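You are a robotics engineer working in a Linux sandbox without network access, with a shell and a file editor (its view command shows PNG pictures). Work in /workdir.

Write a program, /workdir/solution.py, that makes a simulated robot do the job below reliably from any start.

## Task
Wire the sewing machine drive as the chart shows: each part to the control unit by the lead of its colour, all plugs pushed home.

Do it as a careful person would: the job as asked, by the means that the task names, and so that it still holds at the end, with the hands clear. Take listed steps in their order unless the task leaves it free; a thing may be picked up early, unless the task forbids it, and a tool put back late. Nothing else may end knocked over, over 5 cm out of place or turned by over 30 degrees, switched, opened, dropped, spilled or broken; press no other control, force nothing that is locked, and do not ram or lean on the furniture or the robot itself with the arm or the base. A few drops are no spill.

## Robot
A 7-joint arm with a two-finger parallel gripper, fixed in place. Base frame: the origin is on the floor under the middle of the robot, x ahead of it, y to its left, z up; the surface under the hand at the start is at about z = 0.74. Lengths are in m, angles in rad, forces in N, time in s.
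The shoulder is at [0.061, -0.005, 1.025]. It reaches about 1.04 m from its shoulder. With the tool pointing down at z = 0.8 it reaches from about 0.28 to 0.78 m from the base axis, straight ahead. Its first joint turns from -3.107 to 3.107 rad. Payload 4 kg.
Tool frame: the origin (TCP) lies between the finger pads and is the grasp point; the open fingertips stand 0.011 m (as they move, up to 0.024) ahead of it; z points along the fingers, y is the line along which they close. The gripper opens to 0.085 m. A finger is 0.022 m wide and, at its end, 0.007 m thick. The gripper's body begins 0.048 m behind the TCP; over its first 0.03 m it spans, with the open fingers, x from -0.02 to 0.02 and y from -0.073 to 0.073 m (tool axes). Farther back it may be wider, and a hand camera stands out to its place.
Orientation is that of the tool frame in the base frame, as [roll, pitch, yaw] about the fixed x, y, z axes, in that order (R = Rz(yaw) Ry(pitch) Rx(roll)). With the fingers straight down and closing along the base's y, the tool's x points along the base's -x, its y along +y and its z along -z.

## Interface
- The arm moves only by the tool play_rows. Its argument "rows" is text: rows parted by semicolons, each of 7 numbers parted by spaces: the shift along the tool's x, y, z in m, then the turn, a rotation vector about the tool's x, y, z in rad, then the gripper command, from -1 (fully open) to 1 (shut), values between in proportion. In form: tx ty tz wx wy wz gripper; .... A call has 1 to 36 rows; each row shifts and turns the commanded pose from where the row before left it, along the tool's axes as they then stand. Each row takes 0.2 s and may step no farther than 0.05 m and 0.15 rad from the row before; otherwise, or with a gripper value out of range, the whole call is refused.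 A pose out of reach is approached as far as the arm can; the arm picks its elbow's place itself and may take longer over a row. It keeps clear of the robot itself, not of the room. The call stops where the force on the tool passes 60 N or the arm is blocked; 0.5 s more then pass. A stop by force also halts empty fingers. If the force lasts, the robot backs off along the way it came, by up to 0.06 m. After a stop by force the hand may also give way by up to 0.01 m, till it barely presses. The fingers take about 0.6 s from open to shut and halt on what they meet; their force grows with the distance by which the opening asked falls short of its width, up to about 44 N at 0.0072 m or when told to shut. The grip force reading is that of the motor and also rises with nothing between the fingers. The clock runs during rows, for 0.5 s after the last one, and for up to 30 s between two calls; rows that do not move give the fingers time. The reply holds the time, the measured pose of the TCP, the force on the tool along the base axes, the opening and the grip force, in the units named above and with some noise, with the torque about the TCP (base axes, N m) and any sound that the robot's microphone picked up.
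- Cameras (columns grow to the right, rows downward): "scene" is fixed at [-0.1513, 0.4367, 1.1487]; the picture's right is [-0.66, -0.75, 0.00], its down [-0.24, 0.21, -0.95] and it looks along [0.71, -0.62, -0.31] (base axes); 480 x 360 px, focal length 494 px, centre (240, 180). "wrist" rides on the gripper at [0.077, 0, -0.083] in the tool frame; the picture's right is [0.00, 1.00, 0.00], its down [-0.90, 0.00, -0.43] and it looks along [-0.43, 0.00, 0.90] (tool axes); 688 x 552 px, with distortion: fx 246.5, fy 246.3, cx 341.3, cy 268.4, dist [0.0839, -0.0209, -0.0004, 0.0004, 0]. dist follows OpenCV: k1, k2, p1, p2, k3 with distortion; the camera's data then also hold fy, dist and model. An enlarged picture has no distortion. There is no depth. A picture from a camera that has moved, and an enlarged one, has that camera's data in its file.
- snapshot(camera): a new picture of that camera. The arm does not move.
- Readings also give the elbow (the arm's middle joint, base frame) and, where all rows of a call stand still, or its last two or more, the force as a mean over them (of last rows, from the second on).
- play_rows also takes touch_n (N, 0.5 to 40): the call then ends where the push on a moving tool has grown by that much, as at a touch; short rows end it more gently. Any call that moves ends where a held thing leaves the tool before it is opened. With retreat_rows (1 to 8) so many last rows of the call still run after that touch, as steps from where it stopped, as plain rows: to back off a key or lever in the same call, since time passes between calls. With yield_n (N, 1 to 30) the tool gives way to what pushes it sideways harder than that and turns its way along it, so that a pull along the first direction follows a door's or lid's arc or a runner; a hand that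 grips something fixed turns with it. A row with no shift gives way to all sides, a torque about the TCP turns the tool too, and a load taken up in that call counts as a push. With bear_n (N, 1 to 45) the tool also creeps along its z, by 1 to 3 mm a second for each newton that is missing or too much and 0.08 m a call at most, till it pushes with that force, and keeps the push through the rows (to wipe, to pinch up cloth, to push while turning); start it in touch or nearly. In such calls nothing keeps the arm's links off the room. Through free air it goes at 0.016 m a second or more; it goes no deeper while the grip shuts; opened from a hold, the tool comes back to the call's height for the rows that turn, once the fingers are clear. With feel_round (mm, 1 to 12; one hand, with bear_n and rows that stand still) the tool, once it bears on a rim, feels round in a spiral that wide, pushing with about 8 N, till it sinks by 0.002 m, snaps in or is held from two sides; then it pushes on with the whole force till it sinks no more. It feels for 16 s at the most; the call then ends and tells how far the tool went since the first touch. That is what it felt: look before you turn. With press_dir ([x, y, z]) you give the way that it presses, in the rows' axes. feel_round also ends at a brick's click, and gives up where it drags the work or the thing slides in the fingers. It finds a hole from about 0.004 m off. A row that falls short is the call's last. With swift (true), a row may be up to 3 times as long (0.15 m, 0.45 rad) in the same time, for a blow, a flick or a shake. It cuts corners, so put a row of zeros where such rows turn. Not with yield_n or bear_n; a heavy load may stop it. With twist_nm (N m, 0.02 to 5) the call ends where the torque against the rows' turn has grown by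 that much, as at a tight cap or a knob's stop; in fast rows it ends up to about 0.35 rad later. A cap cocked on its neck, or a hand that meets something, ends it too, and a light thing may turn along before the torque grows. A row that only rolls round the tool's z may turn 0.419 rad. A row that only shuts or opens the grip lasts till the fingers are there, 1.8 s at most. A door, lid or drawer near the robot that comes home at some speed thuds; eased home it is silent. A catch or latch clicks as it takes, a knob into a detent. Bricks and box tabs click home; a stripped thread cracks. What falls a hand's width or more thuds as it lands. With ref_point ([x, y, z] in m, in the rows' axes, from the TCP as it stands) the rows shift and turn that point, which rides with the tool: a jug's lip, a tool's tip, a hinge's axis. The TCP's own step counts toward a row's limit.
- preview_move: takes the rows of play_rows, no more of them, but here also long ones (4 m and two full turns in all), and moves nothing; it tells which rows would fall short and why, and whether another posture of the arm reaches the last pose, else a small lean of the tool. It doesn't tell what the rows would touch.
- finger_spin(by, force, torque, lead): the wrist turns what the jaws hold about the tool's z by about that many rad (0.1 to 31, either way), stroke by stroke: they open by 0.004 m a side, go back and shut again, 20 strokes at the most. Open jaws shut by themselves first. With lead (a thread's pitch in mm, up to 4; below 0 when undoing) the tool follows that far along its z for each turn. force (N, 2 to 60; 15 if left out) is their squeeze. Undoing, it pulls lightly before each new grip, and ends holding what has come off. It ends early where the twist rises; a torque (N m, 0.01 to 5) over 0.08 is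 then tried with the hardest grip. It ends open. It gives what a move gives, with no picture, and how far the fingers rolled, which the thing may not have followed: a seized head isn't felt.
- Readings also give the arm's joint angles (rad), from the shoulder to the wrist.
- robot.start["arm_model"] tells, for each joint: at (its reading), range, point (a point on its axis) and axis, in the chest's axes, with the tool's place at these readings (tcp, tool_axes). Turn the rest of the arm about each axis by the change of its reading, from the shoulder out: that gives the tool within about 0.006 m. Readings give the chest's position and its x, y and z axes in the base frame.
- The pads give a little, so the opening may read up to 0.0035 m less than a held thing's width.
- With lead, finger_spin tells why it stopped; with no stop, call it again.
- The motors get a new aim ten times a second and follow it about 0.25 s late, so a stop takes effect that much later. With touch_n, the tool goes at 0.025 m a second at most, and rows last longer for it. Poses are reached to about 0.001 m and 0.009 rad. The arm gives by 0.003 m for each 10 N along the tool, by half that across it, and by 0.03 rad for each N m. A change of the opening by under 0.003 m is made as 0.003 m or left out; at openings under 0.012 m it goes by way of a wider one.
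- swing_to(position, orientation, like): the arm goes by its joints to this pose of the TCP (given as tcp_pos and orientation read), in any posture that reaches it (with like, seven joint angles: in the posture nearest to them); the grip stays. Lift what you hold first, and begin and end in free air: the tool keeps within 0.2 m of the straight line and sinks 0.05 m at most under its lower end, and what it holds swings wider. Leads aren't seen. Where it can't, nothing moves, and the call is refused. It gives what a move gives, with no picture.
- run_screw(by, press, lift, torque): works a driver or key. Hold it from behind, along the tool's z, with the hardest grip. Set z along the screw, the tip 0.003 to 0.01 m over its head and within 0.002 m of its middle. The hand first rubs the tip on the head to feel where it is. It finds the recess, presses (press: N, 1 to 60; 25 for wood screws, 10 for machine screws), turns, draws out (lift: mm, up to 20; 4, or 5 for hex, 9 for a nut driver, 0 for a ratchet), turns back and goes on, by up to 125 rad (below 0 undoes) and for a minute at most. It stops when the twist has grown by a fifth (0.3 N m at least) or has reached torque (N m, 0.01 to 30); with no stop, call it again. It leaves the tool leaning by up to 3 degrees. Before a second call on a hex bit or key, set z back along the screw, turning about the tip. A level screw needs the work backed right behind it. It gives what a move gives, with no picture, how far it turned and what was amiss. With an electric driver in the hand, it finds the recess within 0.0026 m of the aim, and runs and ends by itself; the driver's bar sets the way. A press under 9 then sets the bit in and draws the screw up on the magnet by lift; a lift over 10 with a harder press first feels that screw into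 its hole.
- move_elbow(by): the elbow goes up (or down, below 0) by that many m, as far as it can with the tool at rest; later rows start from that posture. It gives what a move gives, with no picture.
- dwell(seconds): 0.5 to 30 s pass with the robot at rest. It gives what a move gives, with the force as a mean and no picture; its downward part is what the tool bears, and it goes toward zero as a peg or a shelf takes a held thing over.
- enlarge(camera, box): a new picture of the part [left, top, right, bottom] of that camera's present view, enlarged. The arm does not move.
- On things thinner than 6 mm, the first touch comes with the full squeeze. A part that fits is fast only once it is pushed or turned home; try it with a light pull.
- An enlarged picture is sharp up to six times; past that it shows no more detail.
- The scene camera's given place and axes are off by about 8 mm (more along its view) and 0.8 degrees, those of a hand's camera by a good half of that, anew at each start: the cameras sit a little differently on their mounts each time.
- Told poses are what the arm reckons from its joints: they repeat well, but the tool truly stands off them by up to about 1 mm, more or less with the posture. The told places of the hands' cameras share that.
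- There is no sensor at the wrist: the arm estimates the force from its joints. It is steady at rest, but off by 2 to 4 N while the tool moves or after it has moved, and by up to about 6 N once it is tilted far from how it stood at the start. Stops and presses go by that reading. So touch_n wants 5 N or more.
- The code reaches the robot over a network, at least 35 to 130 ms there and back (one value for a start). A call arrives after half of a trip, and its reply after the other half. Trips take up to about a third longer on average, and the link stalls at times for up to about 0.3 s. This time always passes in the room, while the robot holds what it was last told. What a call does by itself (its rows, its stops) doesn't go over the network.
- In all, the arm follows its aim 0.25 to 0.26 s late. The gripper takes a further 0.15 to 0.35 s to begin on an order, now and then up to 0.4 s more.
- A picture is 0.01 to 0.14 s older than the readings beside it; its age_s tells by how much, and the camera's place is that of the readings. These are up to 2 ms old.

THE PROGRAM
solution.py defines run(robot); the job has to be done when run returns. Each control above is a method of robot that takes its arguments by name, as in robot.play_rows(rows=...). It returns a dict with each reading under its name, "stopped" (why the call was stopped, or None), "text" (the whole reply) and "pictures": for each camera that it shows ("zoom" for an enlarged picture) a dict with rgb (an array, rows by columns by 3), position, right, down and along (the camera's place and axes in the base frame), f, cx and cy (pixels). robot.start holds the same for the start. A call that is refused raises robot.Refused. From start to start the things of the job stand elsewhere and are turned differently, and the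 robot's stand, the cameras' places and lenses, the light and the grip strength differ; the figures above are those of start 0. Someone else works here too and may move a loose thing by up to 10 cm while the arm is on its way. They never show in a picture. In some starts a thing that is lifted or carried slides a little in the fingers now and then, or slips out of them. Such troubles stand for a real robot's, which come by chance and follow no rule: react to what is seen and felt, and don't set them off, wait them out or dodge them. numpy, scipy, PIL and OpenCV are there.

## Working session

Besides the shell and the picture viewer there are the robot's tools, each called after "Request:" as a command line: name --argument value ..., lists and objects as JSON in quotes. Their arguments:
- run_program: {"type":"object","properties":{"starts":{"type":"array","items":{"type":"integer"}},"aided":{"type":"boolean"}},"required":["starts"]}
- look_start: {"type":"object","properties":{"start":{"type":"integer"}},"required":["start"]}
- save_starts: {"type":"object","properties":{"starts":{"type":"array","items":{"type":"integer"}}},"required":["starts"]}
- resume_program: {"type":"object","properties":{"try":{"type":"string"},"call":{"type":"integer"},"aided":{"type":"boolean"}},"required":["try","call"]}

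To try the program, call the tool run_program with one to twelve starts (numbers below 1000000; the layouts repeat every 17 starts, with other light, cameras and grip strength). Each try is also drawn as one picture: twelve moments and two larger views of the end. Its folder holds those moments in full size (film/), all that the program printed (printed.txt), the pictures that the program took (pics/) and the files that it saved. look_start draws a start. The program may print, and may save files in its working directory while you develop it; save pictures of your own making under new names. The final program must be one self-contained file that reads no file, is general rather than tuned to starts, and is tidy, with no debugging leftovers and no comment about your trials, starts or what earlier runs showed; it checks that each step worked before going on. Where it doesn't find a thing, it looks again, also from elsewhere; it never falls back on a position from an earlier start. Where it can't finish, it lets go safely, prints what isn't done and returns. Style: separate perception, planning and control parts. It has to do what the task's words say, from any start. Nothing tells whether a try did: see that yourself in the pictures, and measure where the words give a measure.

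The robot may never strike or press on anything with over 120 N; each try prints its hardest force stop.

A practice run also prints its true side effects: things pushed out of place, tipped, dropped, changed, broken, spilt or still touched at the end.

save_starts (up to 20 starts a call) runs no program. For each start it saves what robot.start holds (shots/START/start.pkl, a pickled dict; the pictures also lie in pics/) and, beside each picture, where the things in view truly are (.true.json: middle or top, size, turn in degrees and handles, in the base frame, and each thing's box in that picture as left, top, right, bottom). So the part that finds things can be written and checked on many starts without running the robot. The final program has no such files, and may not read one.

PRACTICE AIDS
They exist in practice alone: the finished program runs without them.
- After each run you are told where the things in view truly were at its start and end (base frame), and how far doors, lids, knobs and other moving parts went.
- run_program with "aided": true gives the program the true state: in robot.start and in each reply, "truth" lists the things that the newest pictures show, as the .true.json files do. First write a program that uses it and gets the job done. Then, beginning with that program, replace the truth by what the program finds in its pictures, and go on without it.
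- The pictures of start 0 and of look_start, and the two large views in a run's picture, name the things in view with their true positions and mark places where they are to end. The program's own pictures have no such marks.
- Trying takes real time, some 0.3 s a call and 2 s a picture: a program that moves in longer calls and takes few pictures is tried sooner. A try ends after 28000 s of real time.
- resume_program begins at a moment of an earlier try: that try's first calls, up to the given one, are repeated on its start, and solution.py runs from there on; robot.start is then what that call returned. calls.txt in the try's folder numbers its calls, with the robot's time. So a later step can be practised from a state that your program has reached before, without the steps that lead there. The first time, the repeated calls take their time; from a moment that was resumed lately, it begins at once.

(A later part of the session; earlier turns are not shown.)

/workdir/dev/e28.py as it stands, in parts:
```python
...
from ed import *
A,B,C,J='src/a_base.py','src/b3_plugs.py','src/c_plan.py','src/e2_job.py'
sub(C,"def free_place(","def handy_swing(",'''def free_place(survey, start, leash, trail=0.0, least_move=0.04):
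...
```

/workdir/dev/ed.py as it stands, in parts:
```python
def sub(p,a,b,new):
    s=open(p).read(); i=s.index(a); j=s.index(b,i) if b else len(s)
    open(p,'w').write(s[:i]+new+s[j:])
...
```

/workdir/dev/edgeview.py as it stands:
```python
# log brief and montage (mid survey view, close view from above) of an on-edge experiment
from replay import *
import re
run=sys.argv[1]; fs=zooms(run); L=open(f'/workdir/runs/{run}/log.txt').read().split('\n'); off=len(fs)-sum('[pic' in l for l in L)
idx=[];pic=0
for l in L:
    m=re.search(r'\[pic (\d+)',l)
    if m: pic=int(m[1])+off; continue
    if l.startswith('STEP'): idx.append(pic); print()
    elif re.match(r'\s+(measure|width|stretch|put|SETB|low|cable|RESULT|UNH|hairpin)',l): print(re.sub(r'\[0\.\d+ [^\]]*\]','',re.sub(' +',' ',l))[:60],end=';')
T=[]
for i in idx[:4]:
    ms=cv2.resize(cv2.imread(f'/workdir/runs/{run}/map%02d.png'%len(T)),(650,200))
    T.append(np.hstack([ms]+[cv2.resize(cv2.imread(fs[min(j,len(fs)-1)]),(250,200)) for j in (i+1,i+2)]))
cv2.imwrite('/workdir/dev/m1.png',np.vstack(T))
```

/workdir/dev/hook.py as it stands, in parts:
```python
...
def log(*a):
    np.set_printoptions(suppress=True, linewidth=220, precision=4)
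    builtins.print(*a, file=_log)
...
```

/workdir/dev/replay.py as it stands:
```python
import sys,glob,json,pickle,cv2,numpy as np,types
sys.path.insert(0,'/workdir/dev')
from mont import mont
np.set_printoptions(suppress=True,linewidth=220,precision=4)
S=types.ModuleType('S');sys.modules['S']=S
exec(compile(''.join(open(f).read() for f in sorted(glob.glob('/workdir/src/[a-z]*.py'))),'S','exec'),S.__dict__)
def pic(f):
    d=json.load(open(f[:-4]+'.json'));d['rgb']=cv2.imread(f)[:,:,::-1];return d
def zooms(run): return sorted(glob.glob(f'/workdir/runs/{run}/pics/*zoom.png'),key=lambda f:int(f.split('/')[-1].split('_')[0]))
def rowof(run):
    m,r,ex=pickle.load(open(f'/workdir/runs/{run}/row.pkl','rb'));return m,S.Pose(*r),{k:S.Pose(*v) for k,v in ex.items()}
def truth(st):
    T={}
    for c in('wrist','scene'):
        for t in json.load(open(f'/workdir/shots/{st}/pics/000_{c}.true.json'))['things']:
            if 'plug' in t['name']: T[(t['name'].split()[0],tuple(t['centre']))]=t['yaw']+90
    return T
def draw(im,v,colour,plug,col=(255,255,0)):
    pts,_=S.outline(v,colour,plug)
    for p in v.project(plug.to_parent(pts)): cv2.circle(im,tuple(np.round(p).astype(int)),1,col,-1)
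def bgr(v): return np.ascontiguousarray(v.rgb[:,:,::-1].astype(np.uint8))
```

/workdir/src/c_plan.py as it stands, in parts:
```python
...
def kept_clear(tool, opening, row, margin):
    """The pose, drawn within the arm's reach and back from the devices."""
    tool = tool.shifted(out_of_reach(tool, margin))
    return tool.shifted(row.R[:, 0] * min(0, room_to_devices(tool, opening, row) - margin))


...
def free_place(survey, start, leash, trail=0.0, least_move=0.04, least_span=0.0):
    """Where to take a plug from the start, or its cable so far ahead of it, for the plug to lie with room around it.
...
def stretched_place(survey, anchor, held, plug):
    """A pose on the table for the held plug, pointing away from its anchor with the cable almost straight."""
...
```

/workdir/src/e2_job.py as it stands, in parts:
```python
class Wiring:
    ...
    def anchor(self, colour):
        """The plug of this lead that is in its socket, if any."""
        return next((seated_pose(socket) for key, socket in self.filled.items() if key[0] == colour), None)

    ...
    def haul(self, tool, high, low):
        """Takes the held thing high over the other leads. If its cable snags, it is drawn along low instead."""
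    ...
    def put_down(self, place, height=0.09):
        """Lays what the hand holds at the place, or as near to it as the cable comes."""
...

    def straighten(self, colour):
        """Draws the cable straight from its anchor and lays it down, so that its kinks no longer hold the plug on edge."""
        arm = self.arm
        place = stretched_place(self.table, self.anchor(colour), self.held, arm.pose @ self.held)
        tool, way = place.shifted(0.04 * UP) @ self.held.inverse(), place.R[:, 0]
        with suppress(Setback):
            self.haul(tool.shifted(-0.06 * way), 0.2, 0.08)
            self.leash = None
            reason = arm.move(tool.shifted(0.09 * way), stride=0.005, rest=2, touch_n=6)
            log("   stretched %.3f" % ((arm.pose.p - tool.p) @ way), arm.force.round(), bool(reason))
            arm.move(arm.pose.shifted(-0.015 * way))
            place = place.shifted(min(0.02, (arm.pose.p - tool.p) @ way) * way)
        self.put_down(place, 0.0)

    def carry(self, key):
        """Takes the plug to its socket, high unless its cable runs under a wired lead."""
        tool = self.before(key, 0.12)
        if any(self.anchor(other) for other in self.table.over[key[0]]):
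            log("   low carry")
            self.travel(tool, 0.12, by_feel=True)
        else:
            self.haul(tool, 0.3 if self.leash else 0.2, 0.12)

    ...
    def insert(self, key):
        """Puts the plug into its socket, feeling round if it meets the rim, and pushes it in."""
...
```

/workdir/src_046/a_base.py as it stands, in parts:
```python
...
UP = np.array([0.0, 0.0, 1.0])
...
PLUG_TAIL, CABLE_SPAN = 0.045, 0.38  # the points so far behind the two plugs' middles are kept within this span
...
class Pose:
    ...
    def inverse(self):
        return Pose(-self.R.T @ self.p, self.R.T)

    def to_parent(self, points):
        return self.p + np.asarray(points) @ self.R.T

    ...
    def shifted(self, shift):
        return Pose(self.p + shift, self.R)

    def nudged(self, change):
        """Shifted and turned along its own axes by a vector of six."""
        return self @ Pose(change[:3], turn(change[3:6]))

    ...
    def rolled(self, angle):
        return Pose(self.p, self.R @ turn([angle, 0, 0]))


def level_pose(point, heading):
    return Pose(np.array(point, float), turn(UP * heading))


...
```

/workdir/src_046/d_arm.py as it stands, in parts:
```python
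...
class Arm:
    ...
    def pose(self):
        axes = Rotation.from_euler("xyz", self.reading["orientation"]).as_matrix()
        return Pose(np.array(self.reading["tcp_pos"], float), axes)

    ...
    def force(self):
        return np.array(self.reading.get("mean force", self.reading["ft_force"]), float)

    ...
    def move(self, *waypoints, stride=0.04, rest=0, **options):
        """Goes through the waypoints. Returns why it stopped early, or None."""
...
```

View /workdir/dev/m1.png

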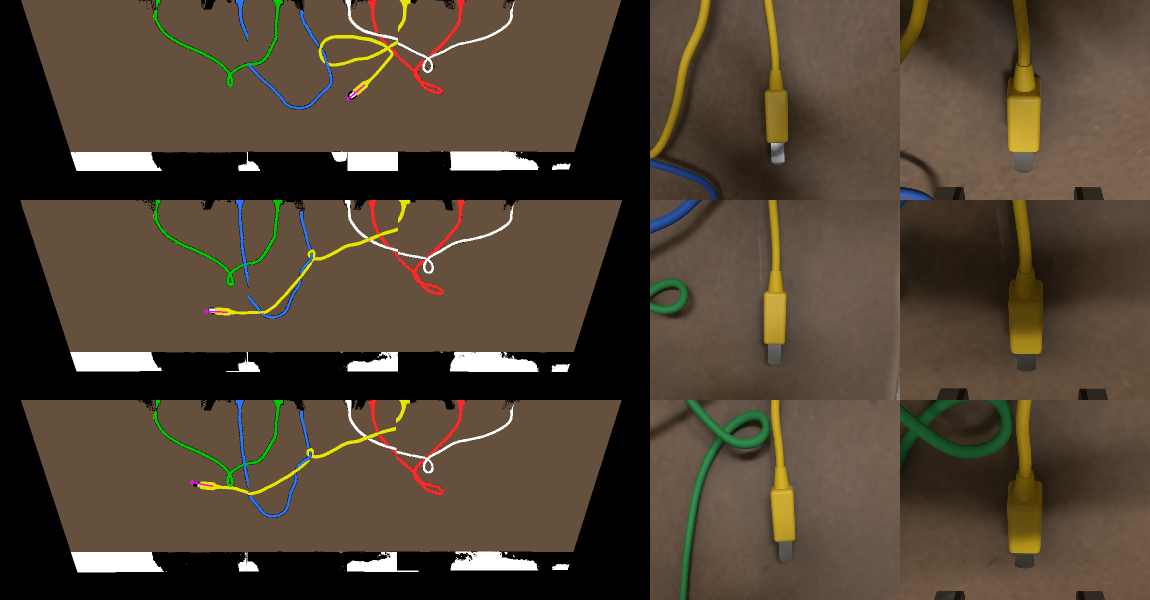

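```bash
cd /workdir; python - <<'E'
import sys; sys.path.insert(0,'dev')
from ed import *
sub('src/e2_job.py','    def straighten(self, colour):','    def carry(self, key):','''    def straighten(self, colour):
        """Draws the cable straight from its anchor and lays it down, so that its kinks no longer hold the plug on edge."""
        arm = self.arm
        about, pitch, roll = MODES[self.rightings[colour] % len(MODES)]
        self.rightings[colour] += 1
        root = self.anchor(colour).to_parent([-PLUG_TAIL, 0, 0])
        place = stretched_place(self.table, self.anchor(colour), self.held, arm.pose @ self.held)
        way = np.cos(0.6) * place.R[:, 0] + np.sin(0.6) * UP
        high = level_pose(root + 0.33 * way, place.heading + about).nudged(np.array([0, 0, 0, 0, pitch, 0]))
        tool = high @ self.held.inverse()
        with suppress(Setback):
            self.haul(kept_clear(tool, arm.width, self.row, 0.02), 0.2, 0.08)
            reason = arm.move(tool.shifted(0.2 * way), stride=0.005, rest=2, touch_n=7)
            log("   stretched %.3f" % ((arm.pose.p - tool.p) @ way), arm.force.round(), bool(reason))
            arm.move(tool)
        spot = free_place(self.table, root + 0.25 * place.R[:, 0], self.leash, least_move=0.0, least_span=0.18)
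        self.put_down(level_pose(spot + 0.015 * UP, place.heading + about).rolled(roll), 0.0)

''')
E
python dev/mkx.py 044_start97 dev/x11.py "OPEN=[('yellow','unit')]" "STEPS=3" "MODES=[(0,0.8,0.8),(np.pi,-0.3,0.8)]"
```

```text
(no output)
```

Request:
resume_program --try "044_start97" --call 498

```text
start 97: the program ran to its end; ended at 1157 s after 83 calls; force stops 0; side effects: none; picture: runs/050_start97/film.png
truly, at the start (base frame, m): green lead middle [0.432, -0.32, 0.743]; green plug middle [0.4, -0.18, 0.746], turned 7.0 degrees; green plug middle [0.419, -0.186, 0.746], turned 16.0 degrees; blue lead middle [0.281, -0.334, 0.742]; blue plug middle [0.304, -0.194, 0.746], turned -19.0 degrees; blue plug middle [0.348, -0.208, 0.746], turned -19.0 degrees; yellow lead middle [0.432, 0.045, 0.743]; yellow plug middle [0.356, -0.074, 0.746], turned 160.0 degrees; yellow plug middle [0.398, -0.094, 0.746], turned 156.0 degrees; white lead middle [0.432, 0.139, 0.745]; white plug middle [0.482, 0.01, 0.747], turned -148.0 degrees; white plug middle [0.517, 0.026, 0.747], turned -153.0 degrees; red lead middle [0.498, -0.227, 0.743]; red plug middle [0.503, -0.09, 0.746], turned -6.0 degrees; red plug middle [0.549, -0.094, 0.746], turned -14.0 degrees
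truly, at the end (base frame, m): green lead middle [0.462, 0.116, 0.765]; green plug middle [0.56, 0.004, 0.782], turned -91.0 degrees; green plug middle [0.56, 0.255, 0.782], turned 90.0 degrees; blue lead middle [0.435, -0.002, 0.766]; blue plug middle [0.561, 0.105, 0.782], turned -90.0 degrees; blue plug middle [0.56, -0.038, 0.781], turned -90.0 degrees; yellow lead middle [0.424, -0.097, 0.769]; yellow plug middle [0.56, -0.254, 0.782], turned -92.0 degrees; yellow plug middle [0.375, 0.048, 0.751], turned -48.0 degrees; white lead middle [0.479, -0.286, 0.764]; white plug middle [0.559, -0.445, 0.782], turned -90.0 degrees; white plug middle [0.559, -0.122, 0.782], turned -89.0 degrees; red lead middle [0.453, -0.269, 0.761]; red plug middle [0.559, -0.164, 0.782], turned -89.0 degrees; red plug middle [0.559, -0.355, 0.782], turned -91.0 degrees; wiring chart middle [0.842, -0.077, 0.873], turned -84.0 degrees
3 steps; open: [('yellow', 'unit')]
```

```bash
cd /workdir/dev; python edgeview.py 050_start97
```

```text
 measure yellow  [ 0.3934 -0.1491 0.7472] [ 89.9 -2.4 130.6]; width 13.2; stretched 0.101 [ 1. -3. -6.] True; put down at [-154. 56. 21.] 113 roll 46;
 measure yellow  [ 0.3637 -0.0052 0.7511] [-31.1 -1.3 89. ]; cable trail 0.116 beyond 0.024 height 0.002; width 3.6; put down at [-90. -22. 6.] 140 roll 0;
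 measure yellow  [ 0.3412 -0.0574 0.7501] [ 54. -0.8 -130.8]; width 20.4; stretched 0.094 [-3. 0. -2.] True; put down at [-148. 66. 21.] -67 roll 46;
```

View /workdir/dev/m1.png

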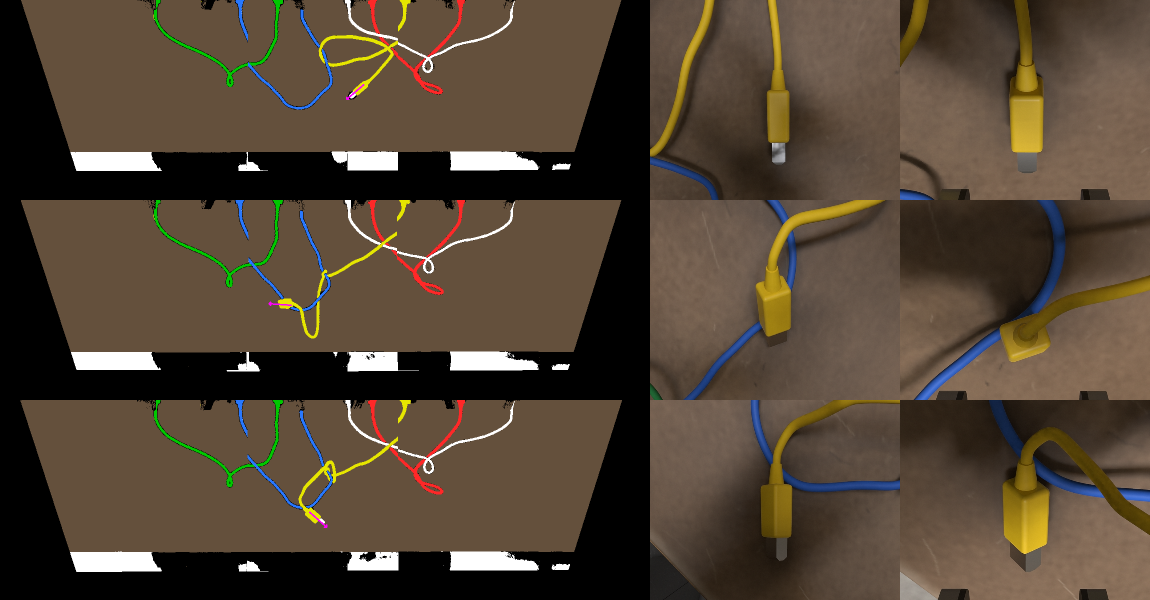

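```bash
cd /workdir && mkdir -p src_exp && cp src/* src_exp/ && cp dev/final_046.py solution.py && cp src_046/* src/ && ./final.sh && cmp solution.py dev/final_046.py && python dev/lint.py; wc -l src/* solution.py; cat final.sh build.sh
```

```text
undefined []
long []
['    value = np.log(picture.max(2) + 20)', '    shades = np.log(view.rgb + 10) @ np.float32([[0.33, 0.33, 0.33], [2, 0, -2], [-1, 2, -1]]).T']
   150 src/a_base.py
    89 src/b1_view.py
   168 src/b2_labels.py
   414 src/b3_plugs.py
   409 src/c_plan.py
   163 src/d_arm.py
    71 src/e1_sockets.py
   458 src/e2_job.py
  1889 solution.py
  3811 total
#!/bin/bash
# the final file: the sources without their practice lines
cd /workdir; cat src/[a-z]*.py | grep -vE '^\s*(log|keep|report)\(|# DBG$' > solution.py; python -m py_compile solution.py
#!/bin/bash
# build.sh [extra files appended for practice]
cd /workdir; cat src/[a-z]*.py "$@" > solution.py; python -m py_compile solution.py
```

```bash
cd /workdir && cat src/e2_job.py
```

```text
class Wiring:
    """Fills the sockets one by one."""

    MOST_STEPS, MOST_TRIES, MOST_PULLS, MOST_INSPECTIONS = 70, 20, 3, 5

    def __init__(self, arm, eye, row, sockets):
        self.arm, self.eye, self.row, self.sockets = arm, eye, row, sockets
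        self.filled = {}
        self.home = {}
        self.steps = 0
        self.tries = dict.fromkeys(COLOURS, 0)
        self.pulls = dict.fromkeys(sockets, 0)
        self.rightings = dict.fromkeys(COLOURS, 0)
        self.failed_grips = []
        self.doubted = set()
        self.table = None
        self.held = None
        self.leash = None

    @property
    def seated(self):
        return [seated_pose(socket) for socket in self.filled.values()]

    @property
    def waiting(self):
        """The leads that have an empty socket and haven't been given up."""
        return [colour for colour in COLOURS
                if self.empty(colour) and self.tries[colour] < self.MOST_TRIES and self.steps < self.MOST_STEPS]

    def empty(self, colour):
        return [key for key in self.sockets if key[0] == colour and key not in self.filled]

    def anchor(self, colour):
        """The plug of this lead that is in its socket, if any."""
        return next((seated_pose(socket) for key, socket in self.filled.items() if key[0] == colour), None)

    def before(self, key, distance):
        """The tool pose that has the held plug so far before its place in the socket, and a little higher."""
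        socket = self.sockets[key]
        tool = inserting_pose(key[0], socket, self.held).shifted(socket.R @ [-distance, 0, 0.015])
        return tool.shifted(out_of_reach(tool, 0.01))

    # ---- moves

    def ease_posture(self):
        if self.arm.cramped:
            log("   POSTURE")
            self.arm.take_posture(azimuth(self.row.p))

    def travel(self, tool, height=0.11, rest=1, by_feel=False):
        """Goes up, across and down, without drawing a leash taut."""
        start = self.arm.pose
        route = clear_route(start, [at_height(start, height), at_height(tool, height), tool], self.arm.width, self.row)
        if self.leash:
            route = self.leash.limit(route)
        reason = self.arm.move(*route, rest=rest, **({"touch_n": 14} if by_feel or self.leash else {}))
        if reason:
            raise Setback(reason)

    def haul(self, tool, high, low):
        """Takes the held thing high over the other leads. If its cable snags, it is drawn along low instead."""
        try:
            self.travel(tool, high, by_feel=True)
        except Setback:
            log("   low carry")
            self.arm.move(at_height(self.arm.pose.shifted(-0.06 * UP), 0.06))
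            self.travel(tool, low, by_feel=True)

    def release(self, opening):
        """Opens and draws the fingers out along themselves, wider once they are up, so that no cable comes along."""
        arm = self.arm
        arm.set_opening(opening)
        self.held = self.leash = None
        arm.move(arm.pose.shifted(-0.015 * arm.pose.R[:, 2]), stride=0.008)
        arm.opening = IDLE_OPENING
        drawn = kept_clear(arm.pose.shifted(-0.05 * arm.pose.R[:, 2]), arm.opening, self.row, 0.002)
        if arm.move(drawn, at_height(drawn, 0.14), stride=0.0125, rest=2, touch_n=10):
            self.unhook()

    def unhook(self):
        """Sheds a cable that is caught on a finger: gives way to its pull, opens wide and tries to rise again."""
        arm = self.arm
        for swing in (0, 0, 0, -1.1, 2.2, -1.1):
            log("   UNHOOK", arm.force)
            slack = arm.pose.p + 0.03 * arm.force / max(np.linalg.norm(arm.force), 3)
            tool = Pose(slack, tool_axes(heading_and_tilt(arm.pose)[0] + swing))
            arm.move(kept_clear(at_height(tool, 0.075), WIDE_OPENING, self.row, 0.005), rest=2, touch_n=10)
            arm.set_opening(WIDE_OPENING)
            if not arm.move(at_height(arm.pose, 0.22), rest=2, touch_n=10):
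                break
        arm.set_opening(IDLE_OPENING)

    # ---- looking

    def survey(self):
        """Maps the table, now and then from other places while a lead is giving trouble."""
        sides = [-0.42, -0.14, 0.14, 0.42] if max(self.tries.values()) % 4 == 3 else [-0.3, 0.0, 0.3]
        if self.row.to_local(self.arm.pose.p)[1] > 0:
            sides.reverse()
        views = []
        for side in sides:
            self.travel(survey_viewpoint(self.row, side), 0.2)
            views.append(self.eye.enlarge([150, 0, 538, 311]))
        self.table = Survey(views, self.row, self.filled)
        log("survey t=%.0f" % self.arm.reading["clock"], *[c[0] + str([(*(self.row.to_local(p.p)[:2] * 1000).round().astype(int).tolist(), round(np.degrees(wrap(p.heading - self.row.heading)))) for p in v]).replace(" ", "") for c, v in self.table.plugs.items() if v], self.arm.reading["joint angles"])
        keep(self.table)

    def look_at(self, thing, lean, above_fingers, half):
        for tool in close_viewpoints(thing, lean, above_fingers, self.arm.width, self.row):
            if self.arm.reaches(at_height(tool, 0.11), tool):
                self.travel(tool, rest=2)
                return self.eye.look_at(box_corners(thing, half))
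        raise Setback("no place to look from")

    def look_at_plug(self, colour, plug):
        """The plug's full pose, or None if it doesn't show well, and a view of it from straight above."""
        above = self.look_at(plug, 0, 0.44, [0.05, 0.04, 0.005])
        found = plug_near(above, colour, plug, self.seated)
        if found is None:
            log("   unseen")
            return None, above
        plug = fit_plug([above], colour, found, [0.01, 0.01, 0.0005, 0.05, 0.05, 0.3])[0]
        plug = level_pose(plug.p, plug.heading)
        aslant = self.look_at(plug, LEAN, 0.05, [0.045, 0.035, 0.005])
        return measure_plug([above, aslant], colour, plug, self.seated), above

    def look_at_cable(self, spot):
        """A view of the place from straight above, and one from beside that."""
        above = self.look_at(spot, 0, 0.44, [0.055, 0.055, 0.005])
        self.travel(second_viewpoint(self.arm.pose, spot, self.arm.width, self.row), rest=2)
        return above, self.eye.look_at(box_corners(spot.shifted(0.025 * UP), [0.045, 0.045, 0.025]))

    def gap_at(self, key):
        plug = seated_pose(self.sockets[key])
        tool = viewpoint(plug.p, tool_axes(plug.heading, 0.15), 0.19, 0.05)
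        self.travel(kept_clear(tool, self.arm.width, self.row, 0.008), 0.1, rest=2)
        return measure_gap(self.eye.look_at(box_corners(plug, [0.035, 0.025, 0.01])), key[0], self.sockets[key])

    def look_in_hand(self, key, roll):
        """Brings what is known of the held plug up to date, from two looks on the last stretch to the socket."""
        looks = []
        for distance in (0.12, 0.06):
            self.travel(self.before(key, distance), 0, rest=2, by_feel=True)
            view = self.eye.look_at(box_corners(self.arm.pose @ self.held, [0.031, 0.012, 0.008]))
            looks.append((view, self.arm.pose))
        held = measure_held_plug(looks, key[0], self.held, roll, 0.004 if self.tries[key[0]] in (1, 2) else 0.0065)
        if held is None:
            raise Setback("the plug isn't in the fingers as it should be")
        self.held = held

    # ---- handling

    def choose(self, grasps, most_cost):
        """The best grip that the arm can reach, or None. One like a grip that has failed counts for less."""
        for grasp in ranked(grasps, self.failed_grips)[:40]:
            if grasp.cost < most_cost and self.arm.reaches(at_height(grasp.tool, 0.09), grasp.tool):
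                return grasp
        return None

    def best_of(self, choices):
        """Looks closely at one plug after the other until one is easy to grip. Returns the one to take."""
        for choice in choices:
            colour = choice.key[0]
            with suppress(Setback):
                choice.plug, choice.view = self.look_at_plug(colour, choice.rough) if choice.rough else (None, None)
            if choice.plug:
                grasps = plug_grasps(choice.view, colour, choice.plug, self.row, self.seated)
                choice.grasp = self.choose(grasps, MOST_COST)
            if choice.cost < EASY_COST:
                break
        log("   costs", *["%.0f" % choice.cost for choice in choices])
        return min(choices, key=lambda choice: choice.cost + 30 * (choice is not choices[0]))

    def grip(self, grasp, fits):
        """Comes down by feel and shuts the fingers, whose opening then has to fit."""
        arm = self.arm
        self.failed_grips.append(grasp.tool)
        arm.opening = grasp.opening
        self.travel(grasp.tool.shifted(-0.025 * grasp.tool.R[:, 2]), 0.09)
        arm.arrive(grasp.tool.shifted(-0.02 * grasp.tool.R[:, 2]))
        unloaded = arm.force
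        if arm.move(grasp.tool, stride=0.005, rest=1, touch_n=8):
            arm.move(arm.pose.shifted(UP * (0.001 + 0.0003 * max(0, arm.force[2] - unloaded[2]))), rest=1)
        log("   grasp cost %.0f direct %s open %.0f" % (grasp.cost, grasp.fit_to_insert, grasp.opening * 1000), "tilt", np.degrees(heading_and_tilt(grasp.tool)[1]).round(), "down", (arm.force - unloaded).round(), ((arm.pose.p - grasp.tool.p) * 1000).round(1))
        if arm.pose.p[2] > grasp.tool.p[2] + 0.0065:
            raise Setback("something is in the fingers' way")
        arm.set_opening(0.0)
        log("   width %.1f" % (arm.width * 1000))
        if not fits(arm.width):
            raise Setback(f"the fingers closed to {arm.width * 1000:.1f} mm")
        self.failed_grips.pop()

    def take_up(self, colour, thing, behind, trail):
        """Notes the pose of what is held, how far behind it the cable leaves, and how much cable trails."""
        anchor = self.anchor(colour)
        self.held = thing
        if anchor is not None:
            span = CABLE_SPAN + PLUG_TAIL - behind - trail
            self.leash = Leash(anchor.to_parent([-PLUG_TAIL, 0, 0]), thing.to_parent([-behind, 0, 0]), span)

    def slide_out(self, view, plug):
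        """Frees the gripped plug from a cable that lies across it."""
        slide = way_out(view, plug)
        if slide:
            log("   slide", slide)
            tool = self.arm.pose.shifted(slide * direction(plug.heading) + 0.004 * UP)
            self.arm.move(kept_clear(tool, self.arm.width, self.row, 0.002), stride=0.005, touch_n=8)

    def put_down(self, place, height=0.09):
        """Lays what the hand holds at the place, or as near to it as the cable comes."""
        arm = self.arm
        opening = arm.width + 0.008
        tool = kept_clear(off_table(place @ self.held.inverse(), opening), opening, self.row, 0.008)
        log("   put down at", (self.row.to_local(place.p) * 1000).round(), round(np.degrees(wrap(place.heading - self.row.heading))), "roll %.0f" % np.degrees(place.roll))
        try:
            self.haul(tool.shifted(UP * 0.025), height, 0.05)
        except Setback:
            below = Pose(np.append(arm.pose.p[:2], tool.p[2]), arm.pose.R)
            tool = kept_clear(off_table(below, opening), opening, self.row, 0.008)
        arm.move(tool, stride=0.005, touch_n=6)
        self.release(opening)

    def lay_aside(self, least_move=0.04):
        """Lays the held plug in a free place near by."""
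        plug = self.arm.pose @ self.held
        place = free_place(self.table, plug.p, self.leash, least_move=least_move)
        self.put_down(laid_at(place, plug, self.arm.pose, plug_swing(plug, self.row)))

    def lay_flat(self, colour):
        """Lays the held plug away from its anchor and turned about, so that its cable rolls it off its edge."""
        plug = self.arm.pose @ self.held
        place = free_place(self.table, plug.p, self.leash, least_move=0.0, least_span=0.22)
        swing = righting_swing(place, self.leash, self.row, self.rightings[colour])
        self.rightings[colour] += 1
        self.put_down(laid_at(place, plug, self.arm.pose, swing), 0.2 if self.leash else 0.1)

    def carry(self, key):
        """Takes the plug to its socket, high unless its cable runs under a wired lead."""
        tool = self.before(key, 0.12)
        if any(self.anchor(other) for other in self.table.over[key[0]]):
            log("   low carry")
            self.travel(tool, 0.12, by_feel=True)
        else:
            self.haul(tool, 0.3 if self.leash else 0.2, 0.12)

    def wipe(self, tool):
        """Draws the plug's tip down past the socket, to push a cable that hangs there out of the way."""
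        self.travel(tool.shifted(0.028 * UP), 0, by_feel=True)
        self.arm.move(tool.shifted(-0.02 * UP), stride=0.005, touch_n=12)

    def insert(self, key):
        """Puts the plug into its socket, feeling round if it meets the rim, and pushes it in."""
        arm, socket, tip = self.arm, self.sockets[key], TIP_LENGTH[key[0]]
        goal, way = inserting_pose(key[0], socket, self.held), socket.R[:, 0]

        def entered():
            return (arm.pose.p - goal.p) @ way > 0.003 - tip

        if self.pulls[key]:
            self.wipe(goal.shifted(-(tip + 0.002) * way))
        self.travel(goal.shifted(-(tip + 0.015) * way), 0, by_feel=True)
        reason = arm.arrive(goal.shifted(-(tip + 0.003) * way))
        if reason:
            raise Setback(reason)
        unloaded = arm.force
        snaps = arm.snaps  # DBG
        report = lambda name: log("     " + name, ((arm.pose.p - goal.p) @ socket.R * 1000).round(1), ((arm.force - unloaded) @ socket.R).round(), "SNAP" * (arm.snaps - snaps))  # DBG
        arm.move(goal.shifted(-0.002 * way), stride=0.002, rest=2, touch_n=8)
        report("touch")
        if not entered():
            arm.feel_in(way)
            report("feel")
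        if not entered():
            self.doubted.add(key)
            arm.move(arm.pose.shifted(-0.035 * way), stride=0.01)
            raise Setback("the plug didn't find its socket")
        self.filled[key] = socket
        arm.push(way, unloaded, 37, (goal.p - arm.pose.p) @ way + 0.005)
        report("pushed")
        self.release(arm.width + 0.011)

    def push_from_behind(self, key, tool, gap):
        """Shuts the fingers on the cone, so that they bear on the back of the plug, and pushes. Returns the force."""
        arm, force = self.arm, 0.0
        arm.opening = 0.02
        self.travel(tool.shifted(-0.025 * tool.R[:, 2]), 0.1)
        if not arm.arrive(tool):
            unloaded = arm.force
            snaps = arm.snaps  # DBG
            arm.set_opening(0.0)
            if 0.005 < arm.width < 0.011:
                force = arm.push(self.sockets[key].R[:, 0], unloaded, 48, gap + 0.008)
            log("     behind", arm.width, ((arm.pose.p - tool.p) @ self.sockets[key].R * 1000).round(1), ((arm.force - unloaded) @ self.sockets[key].R).round(), "SNAP" * (arm.snaps - snaps))
        self.release(0.02)
        return force

    def pull_out(self, key, gap):
        """Grips a plug that is in its socket and draws it out."""
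        arm, colour, way = self.arm, key[0], self.sockets[key].R[:, 0]
        self.pulls[key] += 1
        tool = inserting_pose(colour, self.sockets[key], IN_HAND).shifted(-gap * way)
        self.grip(Grasp(tool @ IN_HAND, tool, BODY_WIDTH[colour] + 0.014), lambda width: 0.011 < width < 0.019)
        if arm.move(arm.pose.shifted(-0.025 * way), stride=0.003, rest=2) or arm.width < 0.011:
            raise Setback("the plug won't come out")
        del self.filled[key]
        self.take_up(colour, IN_HAND, PLUG_TAIL, 0.0)

    # ---- the job

    def push_home(self, key):
        """Looks how far the plug stands out, and pushes it in with the hand leaning, where the wrist is stronger.

        Returns the gap that is left, or None if there is no plug.
        """
        allowed = np.clip(self.home.pop(key, 0) + 0.0004, HOME_GAP, MOST_GAP)
        gap, forces = self.gap_at(key), []
        for lean, roll in PUSHING_TILTS:
            if gap is None or gap < allowed or sum(force > 44 for force in forces) == 2:
                break
            way_back = gap + 0.0015 * forces.count(0)
            tool = pushing_pose(self.sockets[key], way_back, lean, roll)
            if not out_of_reach(tool).any() and self.arm.reaches(at_height(tool, 0.1), tool):
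                forces.append(self.push_from_behind(key, tool, way_back))
                allowed = MOST_GAP if max(forces) > 30 else allowed
                gap = self.gap_at(key)
        log("   RESULT", key, gap and round(gap * 1000, 1))
        return gap

    def secure(self, key):
        """Sees to it that the plug is home. One that won't go has a cable pinched under it, and is put in anew."""
        self.ease_posture()
        gap = self.push_home(key)
        if gap is None:
            del self.filled[key]
            raise Setback("the plug isn't in its socket")
        if gap < MOST_GAP:
            self.home[key] = gap
        elif self.pulls[key] < self.MOST_PULLS:
            log("   PULL")
            self.pull_out(key, gap)
            self.plug_in(key, 0.0)

    def plug_in(self, key, roll):
        """Measures the held plug before its socket, puts it in and checks it."""
        self.look_in_hand(key, roll)
        self.insert(key)
        self.tries[key[0]] = self.rightings[key[0]] = 0
        self.secure(key)

    def fetch(self, colour, plug):
        """Draws a plug that can't be gripped, or doesn't show, into the open by its cable."""
        arm, table = self.arm, self.table
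        if plug is None:
            course, beyond = table.loose_end(colour, self.anchor(colour))
        else:
            course, beyond = table.trace(colour, cable_start(plug)), BODY_LENGTH / 2 + CONE_LENGTH
        hold, behind = cable_hold(table, course, 0.065 + 0.025 * (self.tries[colour] % 4) - beyond, self.failed_grips)
        grasps = cable_grasps(self.look_at_cable(hold), colour, hold, self.row, self.seated)
        grasp = self.choose(grasps, MOST_CABLE_COST)
        if grasp is None:
            self.failed_grips.append(hold)
            raise Setback("no way to grip the cable")
        trail, end = behind + beyond, (plug or course[0]).p
        log("   cable trail %.3f beyond %.3f height %.3f" % (trail, beyond, grasp.thing.p[2] - TABLE_Z))
        self.grip(grasp, lambda width: 0.0002 < width < 0.007)
        self.take_up(colour, arm.pose.inverse() @ grasp.thing, 0.0, trail)
        place = free_place(table, end, self.leash, trail)
        swing = cable_swing(grasp.thing, place, end, trail, self.leash, self.row)
        self.put_down(laid_at(place, grasp.thing, arm.pose, swing), min(trail + 0.03, 0.25))

    def fill(self, choice):
        """Fills the socket, or at least brings its plug to where it can be taken."""
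        arm, key, colour, plug, grasp = self.arm, choice.key, choice.key[0], choice.plug, choice.grasp
        if grasp is None:
            self.fetch(colour, choice.rough if plug or self.tries[colour] % 3 else None)
            return
        widest = max(BODY_WIDTH[colour], width_across(colour, grasp.askew)) + 0.0015
        self.grip(grasp, lambda width: 0.005 < width < widest)
        roll = roll_in_fingers(colour, grasp.askew, arm.width) if grasp.fit_to_insert else None
        ready = roll is not None and not (roll and colour in FLAT_TIPPED)
        held = arm.pose.inverse() @ (plug if ready else Pose(plug.p, grasp.thing.R))
        self.take_up(colour, squared(held) if ready else held, PLUG_TAIL, 0.0)
        self.slide_out(choice.view, plug)
        if ready:
            self.carry(key)
            self.plug_in(key, roll)
        elif stands_on_edge(colour, plug):
            self.lay_flat(colour)
        else:
            self.lay_aside()

    def let_go(self):
        """Puts down whatever the hand still holds and lifts it clear."""
        if self.held is not None and self.arm.width > 0.003:
            self.lay_aside(least_move=0)
        else:
            self.release(min(self.arm.width + 0.01, IDLE_OPENING))

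    def step(self):
        """Looks at the table and takes the next plug."""
        self.sockets |= measure_sockets(self.arm, self.eye, self.row, {key: self.sockets[key] for key in self.doubted})
        self.doubted.clear()
        self.survey()
        self.ease_posture()
        colour = next_lead(self.table, self.sockets, self.filled, self.tries, self.waiting)
        choices = next_plugs(self.table, self.sockets, self.empty(colour), self.tries[colour])
        log("STEP", choices[0].key)
        self.tries[colour] += 1
        self.fill(self.best_of(choices))

    def attempt(self, action, *arguments):
        """Does the action. After a setback the hand lets go of what it holds."""
        try:
            action(*arguments)
        except (*TROUBLES, self.arm.robot.Refused) as trouble:
            print("Setback:", str(trouble).split(";")[0])
            log("   SETBACK", trouble, "" if isinstance(trouble, Setback) else traceback.format_exc())
            self.let_go()
            if OUT_OF_REACH in str(trouble):
                self.arm.take_posture(azimuth(self.row.p))

    def run(self):
        """Works until no lead waits and a last look at all the inserted plugs finds them home."""
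        for _ in range(self.MOST_INSPECTIONS):
            while self.waiting:
                self.attempt(self.step)
                self.steps += 1
            pulls = sum(self.pulls.values())
            for key in sorted(self.filled, key=lambda key: self.row.to_local(self.sockets[key].p)[1]):
                self.attempt(self.secure, key)
            if len(self.home) == len(self.filled) and not self.waiting and sum(self.pulls.values()) == pulls:
                break
        with suppress(Setback):
            self.travel(survey_viewpoint(self.row, 0.0), 0.2)


def run(robot):
    arm = Arm(robot)
    eye = Eye(arm)
    home = {}
    try:
        arm.take_posture(0.2)
        row, sockets = find_sockets(arm, eye)
        pickle.dump((eye.mount,(row.p,row.R),{k:(v.p,v.R) for k,v in sockets.items()}),open('row.pkl','wb'))  # DBG
        log("mount", eye.mount, len(sockets), "sockets")
        wiring = Wiring(arm, eye, row, sockets)
        home = wiring.home
        arm.set_opening(IDLE_OPENING)
        wiring.run()
    except (*TROUBLES, robot.Refused) as trouble:
        print(f"Stopped: {trouble}")
        log("   STOPPED", traceback.format_exc())
        arm.set_opening(min(arm.width + 0.01, FULL_OPENING))
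        arm.move(at_height(arm.pose, 0.2), touch_n=14)
    missing = [f"{colour} at the {end}" for colour in COLOURS for end in ENDS if (colour, end) not in home]
    print("Not home: " + ", ".join(missing) if missing else "All ten plugs are home.")
```

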